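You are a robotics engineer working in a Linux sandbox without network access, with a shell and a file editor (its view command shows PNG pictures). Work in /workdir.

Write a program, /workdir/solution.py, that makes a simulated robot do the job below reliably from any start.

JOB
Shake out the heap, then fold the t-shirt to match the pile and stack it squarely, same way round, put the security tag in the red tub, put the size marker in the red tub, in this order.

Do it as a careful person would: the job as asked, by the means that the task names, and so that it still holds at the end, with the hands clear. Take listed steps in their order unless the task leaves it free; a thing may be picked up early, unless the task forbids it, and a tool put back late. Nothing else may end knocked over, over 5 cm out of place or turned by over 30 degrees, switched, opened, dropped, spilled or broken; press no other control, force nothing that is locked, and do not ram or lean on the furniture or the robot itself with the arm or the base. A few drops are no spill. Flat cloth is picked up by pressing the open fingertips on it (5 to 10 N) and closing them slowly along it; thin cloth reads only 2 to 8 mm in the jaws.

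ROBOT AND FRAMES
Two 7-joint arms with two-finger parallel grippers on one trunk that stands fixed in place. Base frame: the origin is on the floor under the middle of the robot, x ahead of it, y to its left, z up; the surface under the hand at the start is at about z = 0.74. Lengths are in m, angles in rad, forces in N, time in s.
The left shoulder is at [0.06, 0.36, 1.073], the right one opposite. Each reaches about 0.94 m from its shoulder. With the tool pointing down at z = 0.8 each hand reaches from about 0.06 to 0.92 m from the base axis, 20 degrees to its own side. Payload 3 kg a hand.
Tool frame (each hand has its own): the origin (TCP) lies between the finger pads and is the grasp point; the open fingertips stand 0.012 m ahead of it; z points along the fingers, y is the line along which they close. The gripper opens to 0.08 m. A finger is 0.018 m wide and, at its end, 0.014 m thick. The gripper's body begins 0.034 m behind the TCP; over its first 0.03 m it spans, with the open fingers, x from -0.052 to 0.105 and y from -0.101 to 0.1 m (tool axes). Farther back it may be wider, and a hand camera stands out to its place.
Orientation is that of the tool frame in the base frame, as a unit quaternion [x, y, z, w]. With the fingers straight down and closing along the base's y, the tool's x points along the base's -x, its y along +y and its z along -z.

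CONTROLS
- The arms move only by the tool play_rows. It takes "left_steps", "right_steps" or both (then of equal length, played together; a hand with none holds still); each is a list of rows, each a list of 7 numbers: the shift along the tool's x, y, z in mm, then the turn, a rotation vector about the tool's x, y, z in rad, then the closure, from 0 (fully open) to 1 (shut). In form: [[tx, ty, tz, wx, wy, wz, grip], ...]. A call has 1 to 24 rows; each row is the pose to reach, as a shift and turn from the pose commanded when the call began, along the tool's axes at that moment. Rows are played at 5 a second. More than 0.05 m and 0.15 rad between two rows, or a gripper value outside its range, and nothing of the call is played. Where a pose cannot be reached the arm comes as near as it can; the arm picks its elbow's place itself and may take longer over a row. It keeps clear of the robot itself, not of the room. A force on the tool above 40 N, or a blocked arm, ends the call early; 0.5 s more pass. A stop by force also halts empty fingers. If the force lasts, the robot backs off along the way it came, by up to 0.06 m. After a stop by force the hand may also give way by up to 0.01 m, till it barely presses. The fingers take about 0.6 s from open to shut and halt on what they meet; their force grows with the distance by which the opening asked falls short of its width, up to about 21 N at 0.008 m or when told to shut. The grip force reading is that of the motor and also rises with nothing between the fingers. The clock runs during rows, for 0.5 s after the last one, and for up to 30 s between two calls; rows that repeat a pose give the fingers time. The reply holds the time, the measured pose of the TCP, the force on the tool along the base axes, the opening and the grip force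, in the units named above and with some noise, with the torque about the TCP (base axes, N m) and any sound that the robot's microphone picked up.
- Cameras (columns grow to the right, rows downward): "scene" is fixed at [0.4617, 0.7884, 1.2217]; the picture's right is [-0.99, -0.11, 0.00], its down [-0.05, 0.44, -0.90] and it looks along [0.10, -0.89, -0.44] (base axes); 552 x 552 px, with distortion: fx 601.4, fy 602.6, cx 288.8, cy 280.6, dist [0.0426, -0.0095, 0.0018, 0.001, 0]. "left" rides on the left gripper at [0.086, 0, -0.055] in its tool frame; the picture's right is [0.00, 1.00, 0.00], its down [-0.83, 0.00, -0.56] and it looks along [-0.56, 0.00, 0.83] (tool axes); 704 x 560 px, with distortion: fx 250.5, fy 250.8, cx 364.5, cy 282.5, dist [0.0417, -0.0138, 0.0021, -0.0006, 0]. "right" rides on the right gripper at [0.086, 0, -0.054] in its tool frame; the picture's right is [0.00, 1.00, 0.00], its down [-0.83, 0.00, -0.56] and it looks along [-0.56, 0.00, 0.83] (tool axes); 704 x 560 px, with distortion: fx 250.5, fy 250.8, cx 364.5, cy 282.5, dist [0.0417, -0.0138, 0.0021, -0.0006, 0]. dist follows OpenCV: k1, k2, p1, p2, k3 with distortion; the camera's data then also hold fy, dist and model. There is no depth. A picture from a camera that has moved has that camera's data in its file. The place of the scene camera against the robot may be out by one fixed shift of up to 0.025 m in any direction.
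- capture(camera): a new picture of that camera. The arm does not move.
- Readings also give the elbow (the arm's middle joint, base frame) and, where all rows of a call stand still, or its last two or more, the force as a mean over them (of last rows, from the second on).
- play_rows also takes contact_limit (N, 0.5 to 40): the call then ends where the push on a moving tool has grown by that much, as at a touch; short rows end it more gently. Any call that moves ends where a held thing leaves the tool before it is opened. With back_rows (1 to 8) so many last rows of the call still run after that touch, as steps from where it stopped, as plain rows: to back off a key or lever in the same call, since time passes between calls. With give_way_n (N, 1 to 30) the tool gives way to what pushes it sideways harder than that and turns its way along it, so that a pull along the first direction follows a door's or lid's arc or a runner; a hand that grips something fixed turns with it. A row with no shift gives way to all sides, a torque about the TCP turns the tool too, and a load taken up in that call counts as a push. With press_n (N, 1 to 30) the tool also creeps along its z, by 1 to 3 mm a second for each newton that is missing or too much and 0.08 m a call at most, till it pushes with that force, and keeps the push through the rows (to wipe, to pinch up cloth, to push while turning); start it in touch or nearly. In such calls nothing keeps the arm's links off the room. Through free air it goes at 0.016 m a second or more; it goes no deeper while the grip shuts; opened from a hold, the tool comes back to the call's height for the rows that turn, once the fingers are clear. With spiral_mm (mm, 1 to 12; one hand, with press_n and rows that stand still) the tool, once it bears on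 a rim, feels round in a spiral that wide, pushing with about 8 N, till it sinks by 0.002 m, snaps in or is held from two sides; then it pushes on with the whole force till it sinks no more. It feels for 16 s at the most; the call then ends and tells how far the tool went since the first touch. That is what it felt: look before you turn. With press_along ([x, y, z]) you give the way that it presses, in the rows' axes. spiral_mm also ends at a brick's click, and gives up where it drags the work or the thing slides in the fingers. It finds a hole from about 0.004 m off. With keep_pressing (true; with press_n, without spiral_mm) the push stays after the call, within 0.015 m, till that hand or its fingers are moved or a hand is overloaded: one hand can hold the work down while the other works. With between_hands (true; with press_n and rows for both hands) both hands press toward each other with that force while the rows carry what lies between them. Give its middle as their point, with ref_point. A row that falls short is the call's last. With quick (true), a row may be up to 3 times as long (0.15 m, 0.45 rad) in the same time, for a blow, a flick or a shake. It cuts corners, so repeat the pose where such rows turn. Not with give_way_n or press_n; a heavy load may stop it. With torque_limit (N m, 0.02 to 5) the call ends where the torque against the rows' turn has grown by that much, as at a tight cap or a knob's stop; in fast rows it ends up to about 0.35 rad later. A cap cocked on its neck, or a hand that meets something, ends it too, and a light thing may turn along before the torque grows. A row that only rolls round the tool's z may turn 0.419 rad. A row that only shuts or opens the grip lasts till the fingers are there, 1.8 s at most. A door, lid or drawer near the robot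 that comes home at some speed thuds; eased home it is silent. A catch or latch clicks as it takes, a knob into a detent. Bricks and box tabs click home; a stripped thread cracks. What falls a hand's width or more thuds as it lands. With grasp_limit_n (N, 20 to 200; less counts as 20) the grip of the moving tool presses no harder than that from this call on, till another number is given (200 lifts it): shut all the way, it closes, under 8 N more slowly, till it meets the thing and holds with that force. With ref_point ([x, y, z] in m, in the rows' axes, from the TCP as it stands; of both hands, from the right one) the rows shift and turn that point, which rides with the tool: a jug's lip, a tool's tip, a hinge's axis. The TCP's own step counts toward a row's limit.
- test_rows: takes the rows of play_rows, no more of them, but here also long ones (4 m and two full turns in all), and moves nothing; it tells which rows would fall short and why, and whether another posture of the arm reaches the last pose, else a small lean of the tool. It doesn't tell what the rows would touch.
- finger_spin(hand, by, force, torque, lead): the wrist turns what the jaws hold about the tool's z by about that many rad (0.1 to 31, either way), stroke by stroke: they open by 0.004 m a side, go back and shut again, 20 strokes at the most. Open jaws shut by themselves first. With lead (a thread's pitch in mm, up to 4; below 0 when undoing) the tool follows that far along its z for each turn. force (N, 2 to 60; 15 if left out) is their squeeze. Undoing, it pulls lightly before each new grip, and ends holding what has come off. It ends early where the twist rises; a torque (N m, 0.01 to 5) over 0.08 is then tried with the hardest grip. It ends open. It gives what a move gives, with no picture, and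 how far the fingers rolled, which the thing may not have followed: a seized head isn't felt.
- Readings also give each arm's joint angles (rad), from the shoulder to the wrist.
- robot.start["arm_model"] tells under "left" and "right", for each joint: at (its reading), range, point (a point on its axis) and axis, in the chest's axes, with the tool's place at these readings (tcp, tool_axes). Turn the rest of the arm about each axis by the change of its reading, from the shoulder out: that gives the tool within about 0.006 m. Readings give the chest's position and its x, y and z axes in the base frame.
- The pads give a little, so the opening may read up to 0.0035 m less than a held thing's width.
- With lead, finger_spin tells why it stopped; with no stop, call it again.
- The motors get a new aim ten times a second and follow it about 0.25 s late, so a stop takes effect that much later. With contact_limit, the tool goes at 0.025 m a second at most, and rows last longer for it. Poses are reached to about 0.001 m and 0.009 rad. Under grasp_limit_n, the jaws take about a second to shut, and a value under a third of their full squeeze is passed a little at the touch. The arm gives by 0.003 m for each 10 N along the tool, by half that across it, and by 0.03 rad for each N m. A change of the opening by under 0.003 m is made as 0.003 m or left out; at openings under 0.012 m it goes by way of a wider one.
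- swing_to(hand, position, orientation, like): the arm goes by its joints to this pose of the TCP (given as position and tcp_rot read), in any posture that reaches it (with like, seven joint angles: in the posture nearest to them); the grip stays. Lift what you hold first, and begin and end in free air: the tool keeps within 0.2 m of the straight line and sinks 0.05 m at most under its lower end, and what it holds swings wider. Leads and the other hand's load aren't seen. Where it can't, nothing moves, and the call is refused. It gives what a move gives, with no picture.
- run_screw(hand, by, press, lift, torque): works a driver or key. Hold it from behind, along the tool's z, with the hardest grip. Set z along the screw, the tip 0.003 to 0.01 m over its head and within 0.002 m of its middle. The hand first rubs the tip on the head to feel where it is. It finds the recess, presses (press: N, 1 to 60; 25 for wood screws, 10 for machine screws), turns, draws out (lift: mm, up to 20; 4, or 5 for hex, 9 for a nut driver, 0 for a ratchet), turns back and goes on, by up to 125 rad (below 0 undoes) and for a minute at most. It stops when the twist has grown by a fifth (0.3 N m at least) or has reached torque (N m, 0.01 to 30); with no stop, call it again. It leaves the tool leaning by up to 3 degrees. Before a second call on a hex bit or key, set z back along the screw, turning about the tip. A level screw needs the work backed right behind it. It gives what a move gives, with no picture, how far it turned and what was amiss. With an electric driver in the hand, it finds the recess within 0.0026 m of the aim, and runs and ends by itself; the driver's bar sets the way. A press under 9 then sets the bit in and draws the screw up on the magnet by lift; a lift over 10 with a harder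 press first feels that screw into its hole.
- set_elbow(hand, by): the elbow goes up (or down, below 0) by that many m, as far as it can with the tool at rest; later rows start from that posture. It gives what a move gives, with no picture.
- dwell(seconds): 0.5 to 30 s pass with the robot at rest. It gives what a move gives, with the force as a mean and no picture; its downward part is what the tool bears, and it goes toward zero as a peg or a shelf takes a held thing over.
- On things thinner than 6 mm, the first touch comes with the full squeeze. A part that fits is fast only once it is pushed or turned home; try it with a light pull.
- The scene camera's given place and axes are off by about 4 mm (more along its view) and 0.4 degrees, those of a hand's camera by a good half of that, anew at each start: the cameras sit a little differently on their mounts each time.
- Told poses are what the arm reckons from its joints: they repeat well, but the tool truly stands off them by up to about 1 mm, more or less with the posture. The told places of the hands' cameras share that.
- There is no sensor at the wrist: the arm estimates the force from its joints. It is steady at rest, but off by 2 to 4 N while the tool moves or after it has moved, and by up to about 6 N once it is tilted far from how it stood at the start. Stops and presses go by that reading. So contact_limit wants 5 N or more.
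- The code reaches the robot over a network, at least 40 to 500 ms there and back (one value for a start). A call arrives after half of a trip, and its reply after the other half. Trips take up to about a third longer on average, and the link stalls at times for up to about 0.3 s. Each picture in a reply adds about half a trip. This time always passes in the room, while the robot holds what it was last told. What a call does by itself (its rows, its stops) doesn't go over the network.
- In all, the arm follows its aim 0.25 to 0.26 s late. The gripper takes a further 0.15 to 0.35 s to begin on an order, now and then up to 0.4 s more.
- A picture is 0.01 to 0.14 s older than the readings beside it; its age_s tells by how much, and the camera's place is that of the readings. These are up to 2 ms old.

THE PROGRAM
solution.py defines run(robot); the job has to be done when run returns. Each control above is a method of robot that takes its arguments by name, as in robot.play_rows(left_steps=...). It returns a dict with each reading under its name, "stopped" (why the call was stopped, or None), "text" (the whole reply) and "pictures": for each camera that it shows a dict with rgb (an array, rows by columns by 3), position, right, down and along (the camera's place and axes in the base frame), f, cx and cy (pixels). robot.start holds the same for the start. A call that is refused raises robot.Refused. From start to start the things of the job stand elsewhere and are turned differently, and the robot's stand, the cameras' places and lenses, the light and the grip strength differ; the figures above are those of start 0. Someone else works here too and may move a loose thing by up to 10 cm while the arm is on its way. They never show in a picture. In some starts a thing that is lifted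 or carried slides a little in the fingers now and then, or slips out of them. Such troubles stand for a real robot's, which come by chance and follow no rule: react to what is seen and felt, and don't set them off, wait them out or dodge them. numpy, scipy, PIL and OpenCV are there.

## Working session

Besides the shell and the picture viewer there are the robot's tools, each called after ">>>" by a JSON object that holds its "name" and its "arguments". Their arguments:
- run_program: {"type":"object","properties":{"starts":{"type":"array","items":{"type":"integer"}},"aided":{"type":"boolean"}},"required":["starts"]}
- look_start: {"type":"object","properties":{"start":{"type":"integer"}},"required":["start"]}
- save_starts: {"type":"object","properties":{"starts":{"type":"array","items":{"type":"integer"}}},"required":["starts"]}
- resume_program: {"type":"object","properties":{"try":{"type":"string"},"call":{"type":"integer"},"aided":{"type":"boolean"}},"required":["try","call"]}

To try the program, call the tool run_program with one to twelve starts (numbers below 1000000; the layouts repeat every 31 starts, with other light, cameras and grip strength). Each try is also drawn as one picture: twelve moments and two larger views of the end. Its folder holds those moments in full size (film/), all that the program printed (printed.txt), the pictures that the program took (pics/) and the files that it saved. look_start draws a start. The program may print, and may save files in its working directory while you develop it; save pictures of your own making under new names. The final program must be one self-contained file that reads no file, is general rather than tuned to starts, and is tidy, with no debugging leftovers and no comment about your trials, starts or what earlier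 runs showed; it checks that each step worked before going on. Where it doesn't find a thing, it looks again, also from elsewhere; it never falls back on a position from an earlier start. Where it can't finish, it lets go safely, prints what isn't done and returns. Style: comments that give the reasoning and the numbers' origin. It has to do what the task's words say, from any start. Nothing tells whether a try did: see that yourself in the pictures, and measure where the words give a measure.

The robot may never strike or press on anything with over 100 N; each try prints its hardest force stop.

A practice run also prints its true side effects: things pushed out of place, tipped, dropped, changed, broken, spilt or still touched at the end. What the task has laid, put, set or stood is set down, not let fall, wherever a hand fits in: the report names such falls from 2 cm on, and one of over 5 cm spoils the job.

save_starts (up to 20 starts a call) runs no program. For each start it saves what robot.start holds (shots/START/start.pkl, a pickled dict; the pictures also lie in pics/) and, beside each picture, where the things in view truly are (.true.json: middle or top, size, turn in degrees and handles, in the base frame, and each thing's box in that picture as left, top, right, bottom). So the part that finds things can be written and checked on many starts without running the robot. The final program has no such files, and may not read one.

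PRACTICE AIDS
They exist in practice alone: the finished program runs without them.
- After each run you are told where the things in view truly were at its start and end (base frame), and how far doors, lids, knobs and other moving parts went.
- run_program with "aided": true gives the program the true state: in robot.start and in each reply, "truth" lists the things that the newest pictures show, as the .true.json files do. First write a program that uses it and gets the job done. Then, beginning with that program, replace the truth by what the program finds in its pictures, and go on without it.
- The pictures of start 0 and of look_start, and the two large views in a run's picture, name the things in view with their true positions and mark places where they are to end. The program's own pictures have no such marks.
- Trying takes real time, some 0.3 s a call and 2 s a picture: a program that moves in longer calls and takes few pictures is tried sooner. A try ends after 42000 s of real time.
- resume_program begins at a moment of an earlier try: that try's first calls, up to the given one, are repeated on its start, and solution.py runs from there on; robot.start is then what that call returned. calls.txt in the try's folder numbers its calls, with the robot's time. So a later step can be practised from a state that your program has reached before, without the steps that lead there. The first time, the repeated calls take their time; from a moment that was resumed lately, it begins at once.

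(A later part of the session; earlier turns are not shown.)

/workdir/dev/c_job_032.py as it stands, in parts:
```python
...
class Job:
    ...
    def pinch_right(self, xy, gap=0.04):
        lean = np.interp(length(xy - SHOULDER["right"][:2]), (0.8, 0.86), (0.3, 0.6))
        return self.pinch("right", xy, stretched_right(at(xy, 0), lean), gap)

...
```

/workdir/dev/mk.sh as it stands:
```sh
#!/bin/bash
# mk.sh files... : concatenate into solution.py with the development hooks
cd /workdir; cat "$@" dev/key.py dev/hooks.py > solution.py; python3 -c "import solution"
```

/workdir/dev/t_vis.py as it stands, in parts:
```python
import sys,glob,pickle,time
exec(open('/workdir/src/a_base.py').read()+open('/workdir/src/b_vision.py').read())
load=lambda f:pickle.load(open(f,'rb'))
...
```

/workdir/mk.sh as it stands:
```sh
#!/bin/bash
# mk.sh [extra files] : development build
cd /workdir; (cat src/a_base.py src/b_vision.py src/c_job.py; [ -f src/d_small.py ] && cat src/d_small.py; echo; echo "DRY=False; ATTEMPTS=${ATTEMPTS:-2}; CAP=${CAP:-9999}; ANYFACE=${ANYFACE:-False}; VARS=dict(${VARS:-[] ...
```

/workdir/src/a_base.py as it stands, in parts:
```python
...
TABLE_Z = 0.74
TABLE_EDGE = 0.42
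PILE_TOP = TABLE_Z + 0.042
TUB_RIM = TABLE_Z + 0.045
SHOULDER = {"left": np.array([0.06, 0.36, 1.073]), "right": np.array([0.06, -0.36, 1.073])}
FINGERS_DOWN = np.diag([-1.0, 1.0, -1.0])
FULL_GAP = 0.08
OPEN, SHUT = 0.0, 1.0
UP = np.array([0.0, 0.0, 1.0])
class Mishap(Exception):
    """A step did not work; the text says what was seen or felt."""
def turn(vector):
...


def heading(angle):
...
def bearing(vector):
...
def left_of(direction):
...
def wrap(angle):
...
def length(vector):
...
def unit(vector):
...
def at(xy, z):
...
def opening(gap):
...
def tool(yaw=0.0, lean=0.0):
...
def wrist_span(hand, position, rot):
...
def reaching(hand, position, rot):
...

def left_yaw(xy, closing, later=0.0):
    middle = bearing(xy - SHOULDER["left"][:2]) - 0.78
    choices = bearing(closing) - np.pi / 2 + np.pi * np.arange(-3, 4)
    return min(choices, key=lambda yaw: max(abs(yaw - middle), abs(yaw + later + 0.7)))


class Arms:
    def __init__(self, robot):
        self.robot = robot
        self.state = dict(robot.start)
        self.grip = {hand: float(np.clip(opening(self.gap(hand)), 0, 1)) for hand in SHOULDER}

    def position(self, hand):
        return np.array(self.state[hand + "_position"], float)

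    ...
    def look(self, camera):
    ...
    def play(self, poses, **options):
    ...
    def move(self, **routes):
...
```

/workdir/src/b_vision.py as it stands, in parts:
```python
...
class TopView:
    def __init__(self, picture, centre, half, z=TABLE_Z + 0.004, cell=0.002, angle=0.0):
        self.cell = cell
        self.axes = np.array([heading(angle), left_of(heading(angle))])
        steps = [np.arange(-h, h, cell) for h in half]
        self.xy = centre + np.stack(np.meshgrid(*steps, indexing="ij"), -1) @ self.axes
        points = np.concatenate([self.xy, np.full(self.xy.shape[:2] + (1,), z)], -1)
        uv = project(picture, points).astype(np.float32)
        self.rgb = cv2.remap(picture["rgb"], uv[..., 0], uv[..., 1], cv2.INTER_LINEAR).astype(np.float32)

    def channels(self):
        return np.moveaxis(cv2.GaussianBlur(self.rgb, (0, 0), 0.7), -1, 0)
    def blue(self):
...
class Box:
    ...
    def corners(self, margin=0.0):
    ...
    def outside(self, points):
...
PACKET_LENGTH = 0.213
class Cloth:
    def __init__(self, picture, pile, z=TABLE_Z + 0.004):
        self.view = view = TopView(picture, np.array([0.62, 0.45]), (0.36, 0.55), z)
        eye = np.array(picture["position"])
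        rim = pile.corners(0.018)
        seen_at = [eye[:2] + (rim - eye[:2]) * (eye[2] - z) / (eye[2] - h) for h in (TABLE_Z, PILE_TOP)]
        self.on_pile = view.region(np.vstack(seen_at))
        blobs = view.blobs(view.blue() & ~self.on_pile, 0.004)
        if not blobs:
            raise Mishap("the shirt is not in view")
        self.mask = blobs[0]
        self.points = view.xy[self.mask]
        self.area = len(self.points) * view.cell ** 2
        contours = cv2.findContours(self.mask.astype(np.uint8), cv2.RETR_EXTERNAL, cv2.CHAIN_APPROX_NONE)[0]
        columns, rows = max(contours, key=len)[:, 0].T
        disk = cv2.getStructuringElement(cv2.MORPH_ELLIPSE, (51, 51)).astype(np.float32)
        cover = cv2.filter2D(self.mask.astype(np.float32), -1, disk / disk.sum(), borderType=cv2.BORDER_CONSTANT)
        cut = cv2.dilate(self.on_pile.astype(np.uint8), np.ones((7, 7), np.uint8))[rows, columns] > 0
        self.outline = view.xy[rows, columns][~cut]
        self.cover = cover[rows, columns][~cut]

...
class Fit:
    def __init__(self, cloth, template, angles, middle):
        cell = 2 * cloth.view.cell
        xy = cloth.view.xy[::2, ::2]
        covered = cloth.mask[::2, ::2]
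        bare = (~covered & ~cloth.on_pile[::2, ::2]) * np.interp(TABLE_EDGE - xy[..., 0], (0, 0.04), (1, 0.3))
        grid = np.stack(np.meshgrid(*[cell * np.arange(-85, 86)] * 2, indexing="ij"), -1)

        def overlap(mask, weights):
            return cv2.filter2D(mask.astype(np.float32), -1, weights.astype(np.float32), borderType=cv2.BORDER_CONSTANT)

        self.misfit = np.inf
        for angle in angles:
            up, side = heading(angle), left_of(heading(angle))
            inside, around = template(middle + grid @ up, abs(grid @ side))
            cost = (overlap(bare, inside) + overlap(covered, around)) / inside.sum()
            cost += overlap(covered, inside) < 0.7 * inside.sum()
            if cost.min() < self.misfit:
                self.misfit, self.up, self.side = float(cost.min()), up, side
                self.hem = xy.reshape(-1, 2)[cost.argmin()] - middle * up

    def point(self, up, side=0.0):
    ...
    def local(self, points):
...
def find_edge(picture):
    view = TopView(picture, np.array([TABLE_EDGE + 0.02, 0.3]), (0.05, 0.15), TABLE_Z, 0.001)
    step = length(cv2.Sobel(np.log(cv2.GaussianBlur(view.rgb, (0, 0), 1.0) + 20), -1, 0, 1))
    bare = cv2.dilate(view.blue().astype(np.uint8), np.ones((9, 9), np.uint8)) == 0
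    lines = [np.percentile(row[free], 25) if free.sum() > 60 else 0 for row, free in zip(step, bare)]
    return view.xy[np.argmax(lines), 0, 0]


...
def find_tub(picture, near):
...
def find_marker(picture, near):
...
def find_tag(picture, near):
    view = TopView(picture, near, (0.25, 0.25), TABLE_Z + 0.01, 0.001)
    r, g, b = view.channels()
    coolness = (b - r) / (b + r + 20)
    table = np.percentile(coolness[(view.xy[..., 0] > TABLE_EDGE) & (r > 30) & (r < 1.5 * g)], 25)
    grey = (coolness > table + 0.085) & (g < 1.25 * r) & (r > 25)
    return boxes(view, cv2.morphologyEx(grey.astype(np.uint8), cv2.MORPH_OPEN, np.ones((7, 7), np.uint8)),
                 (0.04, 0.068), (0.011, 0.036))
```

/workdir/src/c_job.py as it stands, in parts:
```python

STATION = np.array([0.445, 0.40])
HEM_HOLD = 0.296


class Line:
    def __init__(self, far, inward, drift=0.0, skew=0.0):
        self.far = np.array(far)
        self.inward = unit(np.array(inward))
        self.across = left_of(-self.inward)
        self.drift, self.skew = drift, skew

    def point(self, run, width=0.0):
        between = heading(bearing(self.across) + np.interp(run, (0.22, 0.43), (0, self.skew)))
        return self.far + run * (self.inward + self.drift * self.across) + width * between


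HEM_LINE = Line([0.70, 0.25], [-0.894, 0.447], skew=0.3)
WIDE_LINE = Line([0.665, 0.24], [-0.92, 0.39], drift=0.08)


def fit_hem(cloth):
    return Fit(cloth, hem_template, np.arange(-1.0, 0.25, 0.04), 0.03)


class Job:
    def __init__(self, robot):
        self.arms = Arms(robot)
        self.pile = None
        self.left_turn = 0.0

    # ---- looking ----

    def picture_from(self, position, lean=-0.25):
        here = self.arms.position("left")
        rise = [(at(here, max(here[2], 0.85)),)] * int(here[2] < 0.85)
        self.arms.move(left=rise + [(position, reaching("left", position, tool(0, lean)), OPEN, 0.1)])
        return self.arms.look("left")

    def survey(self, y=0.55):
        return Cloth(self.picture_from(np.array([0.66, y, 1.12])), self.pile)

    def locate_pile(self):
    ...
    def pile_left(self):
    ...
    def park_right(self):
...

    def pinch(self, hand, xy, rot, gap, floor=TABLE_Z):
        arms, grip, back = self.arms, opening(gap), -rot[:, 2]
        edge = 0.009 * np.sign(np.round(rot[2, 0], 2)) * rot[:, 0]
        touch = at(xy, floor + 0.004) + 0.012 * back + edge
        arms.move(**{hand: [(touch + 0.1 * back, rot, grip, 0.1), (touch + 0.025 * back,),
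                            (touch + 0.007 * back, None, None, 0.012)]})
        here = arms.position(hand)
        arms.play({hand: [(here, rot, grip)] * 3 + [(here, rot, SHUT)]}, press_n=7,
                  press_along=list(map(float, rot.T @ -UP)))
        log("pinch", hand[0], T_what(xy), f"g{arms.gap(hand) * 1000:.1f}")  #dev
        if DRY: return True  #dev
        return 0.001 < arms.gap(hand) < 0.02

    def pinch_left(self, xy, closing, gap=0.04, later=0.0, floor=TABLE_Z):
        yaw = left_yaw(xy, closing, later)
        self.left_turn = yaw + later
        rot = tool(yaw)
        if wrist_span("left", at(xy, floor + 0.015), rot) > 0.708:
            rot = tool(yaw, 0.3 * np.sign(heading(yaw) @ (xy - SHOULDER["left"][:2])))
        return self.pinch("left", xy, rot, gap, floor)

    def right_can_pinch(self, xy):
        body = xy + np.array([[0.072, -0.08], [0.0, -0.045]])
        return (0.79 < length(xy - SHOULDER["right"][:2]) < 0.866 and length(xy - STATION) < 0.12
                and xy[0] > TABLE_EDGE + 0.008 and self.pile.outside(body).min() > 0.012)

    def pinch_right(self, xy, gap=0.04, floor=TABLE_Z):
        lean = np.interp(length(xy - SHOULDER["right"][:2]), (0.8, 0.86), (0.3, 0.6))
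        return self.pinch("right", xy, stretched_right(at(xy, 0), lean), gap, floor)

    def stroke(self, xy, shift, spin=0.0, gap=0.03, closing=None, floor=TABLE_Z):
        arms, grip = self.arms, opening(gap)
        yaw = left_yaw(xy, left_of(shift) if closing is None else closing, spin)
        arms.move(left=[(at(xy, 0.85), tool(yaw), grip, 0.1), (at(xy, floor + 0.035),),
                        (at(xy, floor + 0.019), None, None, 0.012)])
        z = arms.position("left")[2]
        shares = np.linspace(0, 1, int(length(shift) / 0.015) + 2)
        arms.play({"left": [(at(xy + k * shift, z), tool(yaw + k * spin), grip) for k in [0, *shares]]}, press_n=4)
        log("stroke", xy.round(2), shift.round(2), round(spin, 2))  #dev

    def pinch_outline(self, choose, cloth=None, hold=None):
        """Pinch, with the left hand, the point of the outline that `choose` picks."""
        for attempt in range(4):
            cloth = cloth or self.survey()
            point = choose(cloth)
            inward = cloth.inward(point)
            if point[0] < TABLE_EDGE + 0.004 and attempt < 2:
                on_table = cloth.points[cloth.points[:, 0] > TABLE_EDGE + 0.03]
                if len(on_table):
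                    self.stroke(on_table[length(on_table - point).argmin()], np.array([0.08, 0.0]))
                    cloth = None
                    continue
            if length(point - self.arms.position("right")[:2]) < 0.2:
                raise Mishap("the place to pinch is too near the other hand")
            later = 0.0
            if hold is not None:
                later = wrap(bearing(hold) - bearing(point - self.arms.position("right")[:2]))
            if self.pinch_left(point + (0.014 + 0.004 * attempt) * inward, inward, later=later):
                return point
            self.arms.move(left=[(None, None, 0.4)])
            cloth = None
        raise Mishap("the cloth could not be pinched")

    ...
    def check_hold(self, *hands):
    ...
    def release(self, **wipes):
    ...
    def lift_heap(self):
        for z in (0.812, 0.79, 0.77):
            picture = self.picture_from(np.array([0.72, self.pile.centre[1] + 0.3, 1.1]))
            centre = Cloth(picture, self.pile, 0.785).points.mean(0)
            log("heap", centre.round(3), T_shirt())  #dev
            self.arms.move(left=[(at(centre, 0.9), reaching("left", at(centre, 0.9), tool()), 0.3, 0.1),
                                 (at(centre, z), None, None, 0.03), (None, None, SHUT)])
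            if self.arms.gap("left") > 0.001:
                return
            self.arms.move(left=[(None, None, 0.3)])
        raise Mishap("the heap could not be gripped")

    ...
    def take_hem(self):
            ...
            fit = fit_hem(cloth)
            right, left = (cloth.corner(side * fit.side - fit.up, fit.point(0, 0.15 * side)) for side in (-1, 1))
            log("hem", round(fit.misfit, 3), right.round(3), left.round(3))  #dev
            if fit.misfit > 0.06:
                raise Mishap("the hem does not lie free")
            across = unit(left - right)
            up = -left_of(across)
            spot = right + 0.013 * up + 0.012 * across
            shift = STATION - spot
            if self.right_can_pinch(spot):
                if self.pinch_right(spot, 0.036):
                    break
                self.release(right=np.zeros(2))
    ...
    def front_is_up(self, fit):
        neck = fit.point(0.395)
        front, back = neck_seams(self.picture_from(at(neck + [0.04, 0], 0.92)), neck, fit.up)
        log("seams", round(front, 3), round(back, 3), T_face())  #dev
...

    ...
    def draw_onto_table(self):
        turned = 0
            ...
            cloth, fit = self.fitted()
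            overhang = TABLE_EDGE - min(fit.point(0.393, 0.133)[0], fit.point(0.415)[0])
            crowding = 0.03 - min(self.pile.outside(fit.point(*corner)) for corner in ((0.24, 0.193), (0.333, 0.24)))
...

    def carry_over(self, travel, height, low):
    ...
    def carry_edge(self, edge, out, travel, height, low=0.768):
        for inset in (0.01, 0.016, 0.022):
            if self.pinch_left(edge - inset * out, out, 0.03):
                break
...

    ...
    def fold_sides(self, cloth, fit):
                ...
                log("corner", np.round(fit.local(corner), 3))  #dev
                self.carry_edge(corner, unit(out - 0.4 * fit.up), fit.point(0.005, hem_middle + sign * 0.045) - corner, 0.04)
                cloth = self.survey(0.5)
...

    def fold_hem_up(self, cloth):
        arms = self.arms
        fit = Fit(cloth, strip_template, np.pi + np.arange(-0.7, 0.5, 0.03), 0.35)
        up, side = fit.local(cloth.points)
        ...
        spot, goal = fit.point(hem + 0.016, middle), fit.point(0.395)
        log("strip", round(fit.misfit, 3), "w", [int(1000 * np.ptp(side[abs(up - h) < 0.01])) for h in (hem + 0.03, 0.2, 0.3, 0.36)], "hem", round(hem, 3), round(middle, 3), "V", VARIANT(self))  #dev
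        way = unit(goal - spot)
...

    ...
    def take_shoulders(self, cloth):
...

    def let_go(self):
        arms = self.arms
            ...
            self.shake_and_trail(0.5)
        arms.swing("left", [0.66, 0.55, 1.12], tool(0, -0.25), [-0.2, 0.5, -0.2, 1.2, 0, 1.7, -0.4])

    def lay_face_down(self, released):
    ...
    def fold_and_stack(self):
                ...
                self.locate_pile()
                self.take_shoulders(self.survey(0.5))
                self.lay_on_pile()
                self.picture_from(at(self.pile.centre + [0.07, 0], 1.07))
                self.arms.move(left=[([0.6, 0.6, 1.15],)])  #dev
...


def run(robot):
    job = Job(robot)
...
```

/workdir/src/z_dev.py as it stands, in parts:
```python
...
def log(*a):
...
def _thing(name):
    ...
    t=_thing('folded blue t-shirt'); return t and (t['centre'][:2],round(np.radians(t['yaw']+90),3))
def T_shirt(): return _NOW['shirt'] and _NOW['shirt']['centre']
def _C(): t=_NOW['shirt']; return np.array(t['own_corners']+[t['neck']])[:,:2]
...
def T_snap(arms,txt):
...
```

```bash
cd /workdir && python3 - <<'E'
import re
a=open('src/a_base.py').read()
a=a.replace('''def left_yaw(''','''def splayed(hand, yaw, pitch):
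    side = SIDE[hand]
    return turn([0, 0, yaw]) @ turn([0, -pitch, 0]) @ turn([-0.35 * side, 0, 0]) @ tool(-side * np.pi / 2)


def left_tool(yaw, *places):
    outward = np.sign(heading(yaw) @ (places[0][:2] - SHOULDER["left"][:2]))
    for lean in (0, 0.12, 0.24, 0.34):
        if max(wrist_span("left", place, tool(yaw, outward * lean)) for place in places) < 0.706:
            break
    return tool(yaw, outward * lean)


def left_yaw(''')
a=a.replace('FINGERS_DOWN = np','SIDE = {"left": 1, "right": -1}\nFINGERS_DOWN = np')
open('src/a_base.py','w').write(a)

b=open('src/b_vision.py').read()
b=b.replace('''cv2.INTER_LINEAR).astype(np.float32)
''','''cv2.INTER_LINEAR).astype(np.float32)
        self.seen = ((uv > 1) & (uv < np.array(picture["rgb"].shape[1::-1]) - 2)).all(-1)
''',1)
b=b.replace('''    def __init__(self, picture, pile, z=TABLE_Z + 0.004):
        self.view''','''    def __init__(self, picture, pile, edge, z=TABLE_Z + 0.004):
        self.edge = edge
        self.view''')
b=b.replace('np.interp(TABLE_EDGE - xy[..., 0]','np.interp(cloth.edge - xy[..., 0]')
b=b.replace('''np.array([TABLE_EDGE + 0.02, 0.3]), (0.05, 0.15), TABLE_Z, 0.001)''','''np.array([NOMINAL_EDGE + 0.02, picture["position"][1]]), (0.06, 0.2), TABLE_Z, 0.001)''')
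b=b.replace('cv2.dilate(view.blue().astype(np.uint8), np.ones((9, 9), np.uint8)) == 0','cv2.dilate((view.blue() | ~view.seen).astype(np.uint8), np.ones((11, 11), np.uint8)) == 0')
b=b.replace('''if free.sum() > 60 else 0''','''if free.sum() > 100 else 0''')
b=b.replace('(view.xy[..., 0] > TABLE_EDGE)','(view.xy[..., 0] > NOMINAL_EDGE)')
open('src/b_vision.py','w').write(b)
a=open('src/a_base.py').read().replace('TABLE_EDGE = 0.42','NOMINAL_EDGE = 0.42'); open('src/a_base.py','w').write(a)

c=open('src/c_job.py').read()
def sub(old,new,n=1):
    global c
    assert c.count(old)>=1,old
    c=c.replace(old,new) if n==0 else c.replace(old,new,n)
def cut(start,end,new):
    global c
    i=c.index(start); j=c.index(end,i); c=c[:i]+new+c[j:]
cut('STATION = np','class Line','''HEM_HOLD = 0.296
PACKET_HOLD = 0.12
OVERHANG = 0.045


def swung(point, angle):
    pivot = SHOULDER["right"][:2]
    return pivot + turn(angle * UP)[:2, :2] @ (np.array(point) - pivot)


''')
sub('''    def __init__(self, far, inward, drift=0.0, skew=0.0):
        self.far = np.array(far)
        self.inward = unit(np.array(inward))
''','''    def __init__(self, far, direction, swing, drift=0.0, skew=0.0):
        self.far = swung(far, swing)
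        self.inward = heading(direction + swing)
''')
cut('HEM_LINE = Line','def fit_hem','')
sub('''        self.pile = None
        self.left_turn = 0.0
''','''        self.pile = None
        self.left_turn = 0.0
        self.set_edge(NOMINAL_EDGE)

    def set_edge(self, edge):
        self.edge = edge
        swing = -max(edge - NOMINAL_EDGE - 0.005, 0) / 0.72
        self.station = swung([0.445, 0.40], swing)
        self.wide_line = Line([0.665, 0.24], 2.741, swing, drift=0.08)
        self.hem_line = Line([0.70, 0.25], 2.678, swing / 2, skew=0.3)
''')
sub('HEM_LINE','self.hem_line',0); sub('WIDE_LINE','self.wide_line',0)
sub('''1.12])), self.pile)''','''1.12])), self.pile, self.edge)''')
sub('Cloth(picture, self.pile, 0.785)','Cloth(picture, self.pile, self.edge, 0.785)')
cut('    def pinch_left(','    def right_can','''    def pinch_left(self, xy, closing, gap=0.04, later=0.0, travel=(0, 0)):
        yaw = left_yaw(xy, closing, later)
        self.left_turn = yaw + later
        return self.pinch("left", xy, left_tool(yaw, at(xy, 0.755), at(xy + travel, 0.768)), gap)

''')
sub('def pinch(self, hand, xy, rot, gap, floor=TABLE_Z):','def pinch(self, hand, xy, rot, gap):')
sub('touch = at(xy, floor + 0.004)','touch = at(xy, TABLE_Z + 0.004)')
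sub('def pinch_right(self, xy, gap=0.04, floor=TABLE_Z):','def pinch_right(self, xy, gap):')
sub('lean), gap, floor)','lean), gap)')
cut('    def stroke(','    def pinch_outline','''    def stroke(self, xy, shift, spin=0.0, gap=0.03, closing=None, floor=TABLE_Z):
        arms, grip = self.arms, opening(gap)
        yaw = left_yaw(xy, left_of(shift) if closing is None else closing, spin)
        rot = left_tool(yaw, at(xy, 0.755), at(xy + shift, 0.755))
        arms.move(left=[(at(xy, 0.85), rot, grip, 0.1), (at(xy, floor + 0.035),),
                        (at(xy, floor + 0.019), None, None, 0.012)])
        z = arms.position("left")[2]
        shares = [0] * 3 + list(np.linspace(0, 1, int(max(length(shift) / 0.015, abs(spin) / 0.05)) + 2)) + [1]
        arms.play({"left": [(at(xy + k * shift, z), turn(k * spin * UP) @ rot, grip) for k in shares]},
                  press_n=7, press_along=list(map(float, rot.T @ -UP)))
        log("stroke", xy.round(2), shift.round(2), round(spin, 2))  #dev

''')
sub('length(xy - STATION)','length(xy - self.station)'); sub('shift = STATION - spot','shift = self.station - spot')
sub('overhang = TABLE_EDGE - min','overhang = (self.edge + NOMINAL_EDGE) / 2 - min')
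sub('self.pinch_left(edge - inset * out, out, 0.03)','self.pinch_left(edge - inset * out, out, 0.03, travel=travel)')
sub('hem_middle + sign * 0.045','hem_middle + sign * 0.058')
cut('        log("strip"','    def let_go','''        log("strip", round(fit.misfit, 3), "w", [int(1000 * np.ptp(side[abs(up - h) < 0.01])) for h in (hem + 0.03, 0.2, 0.3, 0.36)], "hem", round(hem, 3), round(middle, 3), "r", round(length(spot - SHOULDER["left"][:2]), 3))  #dev
        way = unit(goal - spot)
        for deeper in (0, 0.01):
            if self.pinch_left(spot + deeper * way, way):
                break
            self.release(left=np.zeros(2))
        else:
            raise Mishap("the hem could not be pinched")
        self.carry_over(goal - spot, 0.13, 0.78)
        self.release(left=0.04 * way)

    # ---- step 3: stack ----

    def push_to_edge(self):
        goal_y, size = max(0.46, self.pile_left() + 0.125), None
        for _ in range(6):
            picture = self.picture_from(np.array([self.edge + 0.14, goal_y, 1.03]))
            self.set_edge(find_edge(picture))
            cloth = Cloth(picture, self.pile, self.edge, TABLE_Z + 0.012)
            fit = Fit(cloth, packet_template, np.pi + np.arange(-0.7, 0.5, 0.02), PACKET_LENGTH / 2)
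            up, side = fit.local(cloth.points)
            held = abs(abs(side) - PACKET_HOLD / 2) < 0.015
            if fit.misfit > 0.15 or not held.any():
                raise Mishap("the folds have come undone")
            fold, top = np.percentile(up[held], (1, 99))
            size = size or top - fold
            end, skew = fit.point(fold + size), wrap(bearing(fit.up) - np.pi)
            goal = np.array([self.edge - OVERHANG, goal_y])
            log("packet", round(fit.misfit, 3), "skew", round(skew, 2), "size", round(top - fold, 3), round(np.ptp(side), 3), "off", (end - goal).round(3), "edge", round(self.edge, 3))  #dev
            if abs(skew) < 0.07 and abs(end[0] - goal[0]) < 0.008 and abs(end[1] - goal[1]) < 0.015:
                return end, skew
            contact = end - 0.115 * fit.up
            self.stroke(contact, goal + [0.115, 0] - contact, -skew, FULL_GAP, fit.side, TABLE_Z + 0.008)
        raise Mishap("the folded shirt could not be slid to the table's edge")

    def packet_pose(self, hand, xy, z, yaw=0.0, pitch=0.0, apart=PACKET_HOLD):
        return at(xy + SIDE[hand] * apart / 2 * left_of(heading(yaw)), z), splayed(hand, yaw, pitch)

    def carry_packet(self, grip, *stops):
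        self.arms.move(**{hand: [(*self.packet_pose(hand, *stop[:4]), grip, stop[4]) for stop in stops] for hand in SIDE})

    def take_packet(self, end):
        arms = self.arms

        def at_edge(inward, z, pace=0.012):
            return np.array([self.edge + inward, end[1]]), z, 0.0, 1.0, pace

        arms.move(left=[([0.55, 0.6, 1.05], tool(-0.8), OPEN, 0.1)])
        for hand, apart, like in (("right", 0.2, [1.75, 1.1, -0.7, 1.4, -0.8, 0.2, 0.65]),
                                  ("left", 0.24, [-2.15, 1.25, 0.85, 2.65, -0.3, -0.1, -3.0])):
            arms.swing(hand, *self.packet_pose(hand, *at_edge(-0.05, 0.86)[:4], apart), like)
        self.carry_packet(OPEN, at_edge(-0.05, 0.82, 0.03), at_edge(-0.05, 0.752, 0.02))
        arms.look("left")  #dev
        self.carry_packet(OPEN, at_edge(-0.018, 0.752), at_edge(0.001, 0.765), at_edge(0.001, 0.783))
        arms.look("left")  #dev
        arms.move(**{hand: [(None, None, SHUT)] for hand in SIDE})
        log("packet gaps", arms.gap("left"), arms.gap("right"))  #dev
        self.check_hold("left", "right")

    def lay_on_pile(self, end, skew):
        arms, pile = self.arms, self.pile
        start = np.array([self.edge, end[1]])

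        def over_pile(along, above, pace=0.02):
            return pile.centre + along * pile.along, PILE_TOP + above, bearing(pile.along) - skew, 0.0, pace

        self.carry_packet(SHUT, (start + [0.02, -0.01], 0.86, 0.0, 0.65, 0.02), (start + [0.04, -0.04], 0.95, 0.0, 0.3, 0.02),
                          (start + [0.04, -0.08], 1.03, 0.0, 0.1, 0.03), *[over_pile(-0.1, 0.245, 0.03)] * 5)
        self.check_hold("left", "right")
        T_snap(arms, "hang")  #dev
        self.carry_packet(SHUT, over_pile(-0.1, 0.21), over_pile(-0.07, 0.18), over_pile(-0.01, 0.128), over_pile(0.04, 0.078),
                          over_pile(0.065, 0.04), over_pile(0.065, 0.04))
        T_snap(arms, "laid")  #dev
        self.carry_packet(opening(0.036), over_pile(0.065, 0.04))
        self.carry_packet(opening(0.036), over_pile(0.125, 0.04, 0.012), over_pile(0.125, 0.13, 0.04))
        arms.move(right=[(arms.position("right") + [-0.08, -0.12, 0.06],)])
        self.park_right()
        self.home_left()

    def home_left(self):
        self.arms.swing("left", [0.66, 0.4, 1.12], tool(0, -0.25), [-0.05, 0.4, 0, 1.4, 0, 1.6, -0.05])

''')
sub('''        arms.swing("left", [0.66, 0.55, 1.12], tool(0, -0.25), [-0.2, 0.5, -0.2, 1.2, 0, 1.7, -0.4])
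''','''        self.home_left()
''')
sub('''    def fold_hem_up(self, cloth):
        arms = self.arms
''','''    def fold_hem_up(self, cloth):
''')
sub('fit.point(0.395)\n        log("strip"','fit.point(0.398)\n        log("strip"')
sub('''                self.take_shoulders(self.survey(0.5))
                self.lay_on_pile()
''','''                end, skew = self.push_to_edge()
                self.take_packet(end)
                self.lay_on_pile(end, skew)
''')
sub('TABLE_EDGE','self.edge',0)
i=c.index('def run(robot)'); c=c[:i].rstrip()+'\n'
open('src/c_job.py','w').write(c)
E
cat > src/d_small.py <<'E'

    # ---- steps 4 and 5: the small things ----

    def right_view(self, xy, height):
        yaw = 0.8
        position = at(xy + 0.06 * heading(yaw), TABLE_Z + height)
        here = self.arms.position("right")
        rise = [(at(here, 0.9),)] * int(here[2] < 0.89)
        self.arms.move(right=rise + [(position, reaching("right", position, tool(yaw)), None, 0.08), (None,)])
        return self.arms.look("right")

    def search(self, finder, name, near):
        for shift in ((0, 0), (-0.06, 0.05), (0.05, -0.1), (-0.06, -0.15), (0.06, 0.12)):
            picture = self.right_view(near + shift, 0.26)
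            found = finder(picture, near + shift)
            if found:
                return min(found, key=lambda box: length(box.centre - near)), picture
        raise Mishap(f"the {name} was not found")

    def obstacles(self, picture, near):
        stack = Box(self.pile.corners(0.015))
        things = find_tag(picture, near) + find_marker(picture, near)
        return ([(stack, PILE_TOP + 0.05)] + [(tub, TUB_RIM) for tub in find_tub(picture, near)]
                + [(thing, TABLE_Z + 0.025) for thing in things])

    def pick(self, finder, name, thing):
        arms = self.arms
        for _ in range(3):
            picture = self.right_view(thing.centre, 0.19)
            found = finder(picture, thing.centre)
            if not found:
                raise Mishap(f"the {name} is no longer there")
            thing, seen_before = min(found, key=lambda box: length(box.centre - thing.centre)), thing
            if length(thing.centre - seen_before.centre) < 0.025:
                break
        others = [(box, top) for box, top in self.obstacles(picture, thing.centre) if length(box.centre - thing.centre) > 0.015]
        grasp = at(thing.centre, TABLE_Z + 0.017)
        choices = []
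        for quarter in range(4):
            yaw = bearing(thing.along) + quarter * np.pi / 2
            width = thing.long if quarter % 2 else thing.wide
            for lean in (0, 0.25, -0.3):
                if right_can_turn(grasp, yaw):
                    gap = min(width + 0.022, FULL_GAP)
                    room = clearance(hand_outline(grasp, tool(yaw, lean), gap), others)
                    choices.append((min(room, 0.005) - 0.15 * width - 0.01 * abs(lean), room, yaw, lean, gap))
        _, room, yaw, lean, gap = max(choices)
        log("pick", name, thing.centre.round(3), T_thing(name), "room", round(room, 3), "yaw", round(yaw, 2), lean, round(gap, 3))  #dev
        rot = tool(yaw, lean)
        arms.move(right=[(grasp + 0.12 * UP, rot, opening(gap), 0.08), (grasp + 0.04 * UP,)])
        arms.move(right=[(grasp, None, None, 0.015), (None, None, SHUT)])
        log("gap", arms.gap("right"))  #dev
        if arms.gap("right") < 0.008:
            raise Mishap(f"the {name} was missed")
        return lean

    def set_in_tub(self, name, tub, lean):
        arms = self.arms
        for _ in range(3):
            seen_before = tub
            tub, picture = self.search(find_tub, "red tub", tub.centre)
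            if length(tub.centre - seen_before.centre) < 0.03:
                break
        held = arms.gap("right")
        if held < 0.008:
            raise Mishap(f"the {name} slipped from the fingers")
        others = [(box, top) for box, top in self.obstacles(picture, tub.centre) if top != TUB_RIM]
        gap = held + 0.012
        choices = []
        for along in (-0.028, -0.014, 0, 0.014, 0.028):
            for across in (-0.018, 0, 0.018):
                spot = at(tub.centre + along * tub.along + across * tub.across, TABLE_Z + 0.025 + 0.02 * abs(lean))
                for yaw in bearing(tub.along) + np.pi / 2 * np.arange(4):
                    if right_can_turn(spot, yaw):
                        reach = 0.028 if name == TAG and held < 0.035 else 0.014
                        load = spot + np.array([[x, 0, 0.017] for x in (-reach, 0, reach)]) @ tool(yaw).T
                        points = np.vstack([hand_outline(spot, tool(yaw), gap), load])
                        walls = -tub.outside(points[points[:, 2] < TUB_RIM, :2]).max() - 0.003
                        room = min(clearance(points, others), walls)
                        choices.append((min(room, 0.01) + 0.02 * abs(along) - 0.01 * (spot[0] - tub.centre[0]), room, *spot, yaw))
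        _, room, *spot, yaw = max(choices)
        log("place", np.round(spot, 3), "tub", tub.centre.round(3), round(tub.long, 3), round(tub.wide, 3), T_thing("red tub"), "room", round(room, 3), round(yaw, 2))  #dev
        arms.move(right=[(spot + 0.12 * UP, tool(yaw), None, 0.06), (spot + 0.05 * UP,), (spot, None, None, 0.015), (None,)])
        arms.move(right=[(None, None, opening(gap))])
        arms.move(right=[(spot + 0.06 * UP, None, None, 0.025), (spot + 0.14 * UP,)])

    def put_in_tub(self, finder, name):
        near = self.pile.centre + [-0.02, -0.22]
        for attempt in range(6):
            try:
                thing, _ = self.search(finder, name, near)
                tub, _ = self.search(find_tub, "red tub", near)
                if tub.outside(thing.centre) < -0.005:
                    return True
                if attempt < 5:
                    self.set_in_tub(name, tub, self.pick(finder, name, thing))
                    near = tub.centre
            except Mishap as mishap:
                log("MISHAP", mishap)  #dev
                self.put_back_right()
        return False

    def put_back_right(self):
        arms = self.arms
        arms.move(right=[(None, None, 0.3)])


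def run(robot):
    job = Job(robot)
    job.park_right()
    job.locate_pile()
    job.set_edge(find_edge(job.picture_from(np.array([0.56, 0.3, 1.05]))))
    log("edge", job.edge)  #dev
    if job.fold_and_stack():
        job.put_in_tub(find_tag, TAG)
        job.put_in_tub(find_marker, MARKER)
        job.park_right()
E
cat >> src/a_base.py <<'E'
E
python3 - <<'E'
a=open('/workdir/src/a_base.py').read()
a=a.replace('''class Arms:''','''def right_can_turn(position, yaw):
    return abs(wrap(yaw - bearing(position - SHOULDER["right"]) - 0.78)) < 2.5


def hand_outline(position, rot, gap):
    body = [(x, y, z) for x in np.linspace(-0.052, 0.105, 9) for y in np.linspace(-0.1, 0.1, 11) for z in (-0.034, -0.064)]
    fingers = [(x, side * (gap / 2 + thick), z) for x in (-0.009, 0.009) for side in (-1, 1)
               for thick, z in ((0, 0.012), (0.014, 0.012), (0.02, -0.015))]
    return position + np.array(body + fingers) @ rot.T


def clearance(points, obstacles):
    return min(np.maximum(box.outside(points[:, :2]), points[:, 2] - top).min() for box, top in obstacles)


class Arms:''')
a=a.replace('OPEN, SHUT =','TAG, MARKER = "security tag", "size marker"\nOPEN, SHUT =')
open('/workdir/src/a_base.py','w').write(a)
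z=open('/workdir/src/z_dev.py').read()
z=z.replace('def T_shirt()','def T_thing(n): t=_thing(n); return t and (t["centre"],t.get("yaw"))\ndef T_shirt()')
open('/workdir/src/z_dev.py','w').write(z)
E
cat > src/dry.py <<'E'

DRY=True; ATTEMPTS=1
def run(robot):
    job=Job(robot); a=job.arms
    def step(name,f,*x):
        try: r=f(*x); log('ok',name,r); return True
        except Mishap as m: log('FAIL',name,m)
    job.park_right(); job.locate_pile()
    job.set_edge(find_edge(job.picture_from(np.array([0.56, 0.3, 1.05])))); log('edge',job.edge)
    y={13:0.445,27:0.475,23:0.46}.get(_NOW['start'],0.46)
    log('edge2',find_edge(job.picture_from(np.array([job.edge + 0.14, y, 1.03]))))
    end=np.array([job.edge-0.045,y])
    if step('take',job.take_packet,end) and step('lay',job.lay_on_pile,end,0.0):
        job.picture_from(np.array([0.6,0.5,1.15]))
        step('tag',job.put_in_tub,find_tag,TAG); step('marker',job.put_in_tub,find_marker,MARKER); job.park_right()
E
./mk.sh src/dry.py && grep -n "TABLE_EDGE\|STATION\|VARIANT" src/[a-d]*.py
```

```text
(no output)
```

>>> {"name": "run_program", "arguments": {"starts": [13,27,23,25,4,22], "aided": true}}

```text
start 13: the program ran to its end; ended at 99 s after 64 calls; force stops 0; side effects: none; picture: runs/035_start13/film.png
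truly, at the start (base frame, m): blue t-shirt middle [0.669, 0.293, 0.77], its own corners (two of the hem, then the upper outer ends) [[0.598, 0.285, 0.742], [0.653, 0.291, 0.741], [0.705, 0.191, 0.741], [0.609, 0.368, 0.741]], the middle of its top edge [0.755, 0.266, 0.744], 20% lying open; security tag middle [0.596, -0.206, 0.749], turned -172.0 degrees; red tub top [0.626, -0.321, 0.743], turned 93.0 degrees; size marker middle [0.482, -0.253, 0.75], turned -22.0 degrees; folded blue t-shirt middle [0.583, -0.065, 0.771], turned -84.0 degrees; folded blue t-shirt middle [0.594, -0.057, 0.75], turned -87.0 degrees; rim block pack middle [0.545, -0.599, 0.802], turned -85.0 degrees; red tub middle [0.626, -0.321, 0.762], turned 93.0 degrees; lint sheet pack middle [0.615, -0.599, 0.807], turned -86.0 degrees; lint sheet pack middle [0.545, -0.682, 0.807], turned -85.0 degrees; rim block pack middle [0.615, -0.682, 0.802], turned -94.0 degrees; display hook middle [0.735, -0.54, 0.807], turned -90.0 degrees
truly, at the end (base frame, m): blue t-shirt middle [0.669, 0.293, 0.77], its own corners (two of the hem, then the upper outer ends) [[0.598, 0.285, 0.742], [0.653, 0.291, 0.741], [0.705, 0.191, 0.741], [0.609, 0.368, 0.741]], the middle of its top edge [0.755, 0.266, 0.744], 20% lying open; security tag middle [0.623, -0.305, 0.753], turned 13.0 degrees; red tub top [0.626, -0.321, 0.743], turned 93.0 degrees; size marker middle [0.613, -0.34, 0.754], turned -177.0 degrees; red tub middle [0.626, -0.321, 0.762], turned 93.0 degrees; folded blue t-shirt middle [0.583, -0.065, 0.771], turned -84.0 degrees; folded blue t-shirt middle [0.594, -0.057, 0.75], turned -87.0 degrees; rim block pack middle [0.545, -0.599, 0.802], turned -85.0 degrees; lint sheet pack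 middle [0.615, -0.599, 0.807], turned -86.0 degrees

start 27: the program ran to its end; ended at 97 s after 63 calls; force stops 0; side effects: none; picture: runs/035_start27/film.png
truly, at the start (base frame, m): blue t-shirt middle [0.651, 0.468, 0.77], its own corners (two of the hem, then the upper outer ends) [[0.722, 0.476, 0.742], [0.666, 0.469, 0.741], [0.615, 0.569, 0.741], [0.711, 0.392, 0.741]], the middle of its top edge [0.564, 0.494, 0.744], 20% lying open; security tag middle [0.518, -0.095, 0.749], turned -92.0 degrees; red tub top [0.647, 0.01, 0.743], turned -88.0 degrees; size marker middle [0.548, -0.036, 0.75], turned -142.0 degrees; lint sheet pack middle [0.615, -0.399, 0.807], turned -86.0 degrees; rim block pack middle [0.545, -0.399, 0.802], turned -85.0 degrees; display hook middle [0.735, -0.34, 0.807], turned -90.0 degrees; folded blue t-shirt middle [0.575, 0.213, 0.771], turned -82.0 degrees; folded blue t-shirt middle [0.586, 0.224, 0.75], turned -84.0 degrees; display hook middle [0.735, -0.4, 0.807], turned -90.0 degrees; lint sheet pack middle [0.545, -0.482, 0.807], turned -85.0 degrees; rim block pack middle [0.615, -0.482, 0.802], turned -94.0 degrees; display hook middle [0.735, -0.46, 0.807], turned -90.0 degrees; red tub middle [0.647, 0.01, 0.762], turned -88.0 degrees
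truly, at the end (base frame, m): blue t-shirt middle [0.651, 0.468, 0.77], its own corners (two of the hem, then the upper outer ends) [[0.722, 0.476, 0.742], [0.666, 0.469, 0.741], [0.615, 0.569, 0.741], [0.711, 0.392, 0.741]], the middle of its top edge [0.564, 0.494, 0.744], 20% lying open; security tag middle [0.629, 0.005, 0.753], turned -90.0 degrees; red tub top [0.647, 0.01, 0.743], turned -88.0 degrees; size marker middle [0.68, 0.008, 0.754], turned -1.0 degrees; rim block pack middle [0.545, -0.399, 0.802], turned -85.0 degrees; lint sheet pack middle [0.615, -0.399, 0.807], turned -86.0 degrees; lint sheet pack middle [0.545, -0.482, 0.807], turned -85.0 degrees; rim block pack middle [0.615, -0.482, 0.802], turned -94.0 degrees; display hook middle [0.735, -0.34, 0.807], turned -90.0 degrees; display hook middle [0.735, -0.4, 0.807], turned -90.0 degrees; display hook middle [0.735, -0.46, 0.807], turned -90.0 degrees

start 23: the program ran to its end; ended at 106 s after 68 calls; force stops 0; side effects: none; picture: runs/035_start23/film.png
truly, at the start (base frame, m): blue t-shirt middle [0.719, 0.293, 0.77], its own corners (two of the hem, then the upper outer ends) [[0.648, 0.285, 0.742], [0.703, 0.291, 0.741], [0.755, 0.191, 0.741], [0.659, 0.368, 0.741]], the middle of its top edge [0.805, 0.266, 0.744], 20% lying open; security tag middle [0.529, -0.294, 0.749], turned -143.0 degrees; red tub top [0.641, -0.194, 0.743], turned -96.0 degrees; size marker middle [0.531, -0.234, 0.75], turned 10.0 degrees; folded blue t-shirt middle [0.617, 0.004, 0.771], turned -94.0 degrees; folded blue t-shirt middle [0.627, 0.003, 0.75], turned -97.0 degrees; red tub middle [0.641, -0.194, 0.762], turned -96.0 degrees; rim block pack middle [0.595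, -0.599, 0.802], turned -85.0 degrees; lint sheet pack middle [0.665, -0.599, 0.807], turned -86.0 degrees
truly, at the end (base frame, m): blue t-shirt middle [0.719, 0.293, 0.77], its own corners (two of the hem, then the upper outer ends) [[0.648, 0.285, 0.742], [0.703, 0.291, 0.741], [0.755, 0.191, 0.741], [0.659, 0.368, 0.741]], the middle of its top edge [0.805, 0.266, 0.744], 20% lying open; security tag middle [0.626, -0.206, 0.753], turned -98.0 degrees; red tub top [0.642, -0.203, 0.743], turned -98.0 degrees; size marker middle [0.667, -0.221, 0.754], turned -7.0 degrees; red tub middle [0.642, -0.203, 0.762], turned -98.0 degrees; folded blue t-shirt middle [0.617, 0.004, 0.771], turned -94.0 degrees; rim block pack middle [0.595, -0.599, 0.802], turned -85.0 degrees

start 25: the program ran to its end; ended at 116 s after 62 calls; force stops 0; side effects: none; picture: runs/035_start25/film.png
truly, at the start (base frame, m): blue t-shirt middle [0.668, 0.393, 0.77], its own corners (two of the hem, then the upper outer ends) [[0.598, 0.385, 0.742], [0.653, 0.391, 0.741], [0.705, 0.291, 0.741], [0.609, 0.468, 0.741]], the middle of its top edge [0.755, 0.366, 0.744], 20% lying open; security tag middle [0.478, -0.032, 0.749], turned 176.0 degrees; red tub top [0.639, -0.142, 0.743], turned -66.0 degrees; size marker middle [0.518, -0.125, 0.75], turned 57.0 degrees; lint sheet pack middle [0.615, -0.499, 0.807], turned -86.0 degrees; rim block pack middle [0.545, -0.499, 0.802], turned -85.0 degrees; folded blue t-shirt middle [0.578, 0.12, 0.771], turned -88.0 degrees; display hook middle [0.735, -0.44, 0.807], turned -90.0 degrees; folded blue t-shirt middle [0.588, 0.125, 0.75], turned -91.0 degrees; display hook middle [0.735, -0.5, 0.807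], turned -90.0 degrees; lint sheet pack middle [0.545, -0.582, 0.807], turned -85.0 degrees; rim block pack middle [0.615, -0.582, 0.802], turned -94.0 degrees; display hook middle [0.735, -0.56, 0.807], turned -90.0 degrees; red tub middle [0.639, -0.142, 0.762], turned -66.0 degrees
truly, at the end (base frame, m): blue t-shirt middle [0.668, 0.393, 0.77], its own corners (two of the hem, then the upper outer ends) [[0.598, 0.385, 0.742], [0.653, 0.391, 0.741], [0.705, 0.291, 0.741], [0.609, 0.468, 0.741]], the middle of its top edge [0.755, 0.366, 0.744], 20% lying open; security tag middle [0.631, -0.127, 0.753], turned -155.0 degrees; red tub top [0.639, -0.142, 0.743], turned -66.0 degrees; size marker middle [0.636, -0.168, 0.754], turned 22.0 degrees; rim block pack middle [0.545, -0.499, 0.802], turned -85.0 degrees; lint sheet pack middle [0.615, -0.499, 0.807], turned -86.0 degrees; red tub middle [0.639, -0.142, 0.762], turned -66.0 degrees; lint sheet pack middle [0.545, -0.582, 0.807], turned -85.0 degrees; rim block pack middle [0.615, -0.582, 0.802], turned -94.0 degrees; display hook middle [0.735, -0.44, 0.807], turned -90.0 degrees

start 4: the program ran to its end; ended at 130 s after 64 calls; force stops 0; side effects: none; picture: runs/035_start4/film.png
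truly, at the start (base frame, m): blue t-shirt middle [0.668, 0.493, 0.77], its own corners (two of the hem, then the upper outer ends) [[0.598, 0.485, 0.742], [0.653, 0.491, 0.741], [0.705, 0.391, 0.741], [0.609, 0.568, 0.741]], the middle of its top edge [0.755, 0.466, 0.744], 20% lying open; security tag middle [0.517, -0.007, 0.751], turned -64.0 degrees; red tub top [0.577, -0.137, 0.743], turned -158.0 degrees; size marker middle [0.467, 0.004, 0.75], turned -133.0 degrees; folded blue t-shirt middle [0.567, 0.143, 0.771], turned -88.0 degrees; folded blue t-shirt middle [0.577, 0.148, 0.75], turned -90.0 degrees; red tub middle [0.577, -0.137, 0.762], turned -158.0 degrees; rim block pack middle [0.545, -0.399, 0.802], turned -85.0 degrees; lint sheet pack middle [0.615, -0.399, 0.807], turned -86.0 degrees; lint sheet pack middle [0.545, -0.482, 0.807], turned -85.0 degrees; display hook middle [0.735, -0.34, 0.807], turned -90.0 degrees; rim block pack middle [0.615, -0.482, 0.802], turned -94.0 degrees; clothes basket middle [0.865, 0.026, 0.765], turned -90.0 degrees; display hook middle [0.735, -0.4, 0.807], turned -90.0 degrees
truly, at the end (base frame, m): blue t-shirt middle [0.668, 0.493, 0.77], its own corners (two of the hem, then the upper outer ends) [[0.598, 0.485, 0.742], [0.653, 0.491, 0.741], [0.705, 0.391, 0.741], [0.609, 0.568, 0.741]], the middle of its top edge [0.755, 0.466, 0.744], 20% lying open; security tag middle [0.581, -0.124, 0.755], turned -55.0 degrees; red tub top [0.577, -0.137, 0.743], turned -158.0 degrees; size marker middle [0.568, -0.15, 0.754], turned 26.0 degrees; rim block pack middle [0.545, -0.399, 0.802], turned -85.0 degrees; lint sheet pack middle [0.615, -0.399, 0.807], turned -86.0 degrees; lint sheet pack middle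 [0.545, -0.482, 0.807], turned -85.0 degrees; red tub middle [0.577, -0.137, 0.762], turned -158.0 degrees; rim block pack middle [0.615, -0.482, 0.802], turned -94.0 degrees; display hook middle [0.735, -0.34, 0.807], turned -90.0 degrees; display hook middle [0.735, -0.4, 0.807], turned -90.0 degrees; display hook middle [0.735, -0.46, 0.807], turned -90.0 degrees

start 22: the program ran to its end; ended at 96 s after 64 calls; force stops 0; side effects: none; picture: runs/035_start22/film.png
truly, at the start (base frame, m): blue t-shirt middle [0.651, 0.468, 0.77], its own corners (two of the hem, then the upper outer ends) [[0.722, 0.476, 0.742], [0.666, 0.469, 0.741], [0.615, 0.569, 0.741], [0.711, 0.392, 0.741]], the middle of its top edge [0.564, 0.494, 0.744], 20% lying open; security tag middle [0.481, -0.073, 0.749], turned -60.0 degrees; red tub top [0.623, -0.135, 0.743], turned 142.0 degrees; size marker middle [0.589, 0.002, 0.75], turned -143.0 degrees; folded blue t-shirt middle [0.58, 0.161, 0.771], turned -87.0 degrees; folded blue t-shirt middle [0.591, 0.166, 0.75], turned -90.0 degrees; lint sheet pack middle [0.615, -0.399, 0.807], turned -86.0 degrees; rim block pack middle [0.545, -0.399, 0.802], turned -85.0 degrees; red tub middle [0.623, -0.135, 0.762], turned 142.0 degrees; display hook middle [0.735, -0.34, 0.807], turned -90.0 degrees; display hook middle [0.735, -0.4, 0.807], turned -90.0 degrees; lint sheet pack middle [0.545, -0.482, 0.807], turned -85.0 degrees; rim block pack middle [0.615, -0.482, 0.802], turned -94.0 degrees; display hook middle [0.735, -0.46, 0.807], turned -90.0 degrees; clothes basket middle [0.873, 0.091, 0.765], turned -95.0 degrees
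truly, at the end (base frame, m): blue t-shirt middle [0.651, 0.468, 0.77], its own corners (two of the hem, then the upper outer ends) [[0.722, 0.476, 0.742], [0.666, 0.469, 0.741], [0.615, 0.569, 0.741], [0.711, 0.392, 0.741]], the middle of its top edge [0.564, 0.494, 0.744], 20% lying open; security tag middle [0.612, -0.146, 0.753], turned -114.0 degrees; red tub top [0.624, -0.135, 0.743], turned 142.0 degrees; size marker middle [0.655, -0.099, 0.754], turned -37.0 degrees; rim block pack middle [0.545, -0.399, 0.802], turned -85.0 degrees; lint sheet pack middle [0.615, -0.399, 0.807], turned -86.0 degrees; lint sheet pack middle [0.545, -0.482, 0.807], turned -85.0 degrees; rim block pack middle [0.615, -0.482, 0.802], turned -94.0 degrees; red tub middle [0.624, -0.135, 0.762], turned 142.0 degrees; display hook middle [0.735, -0.34, 0.807], turned -90.0 degrees; display hook middle [0.735, -0.4, 0.807], turned -90.0 degrees; display hook middle [0.735, -0.46, 0.807], turned -90.0 degrees
```

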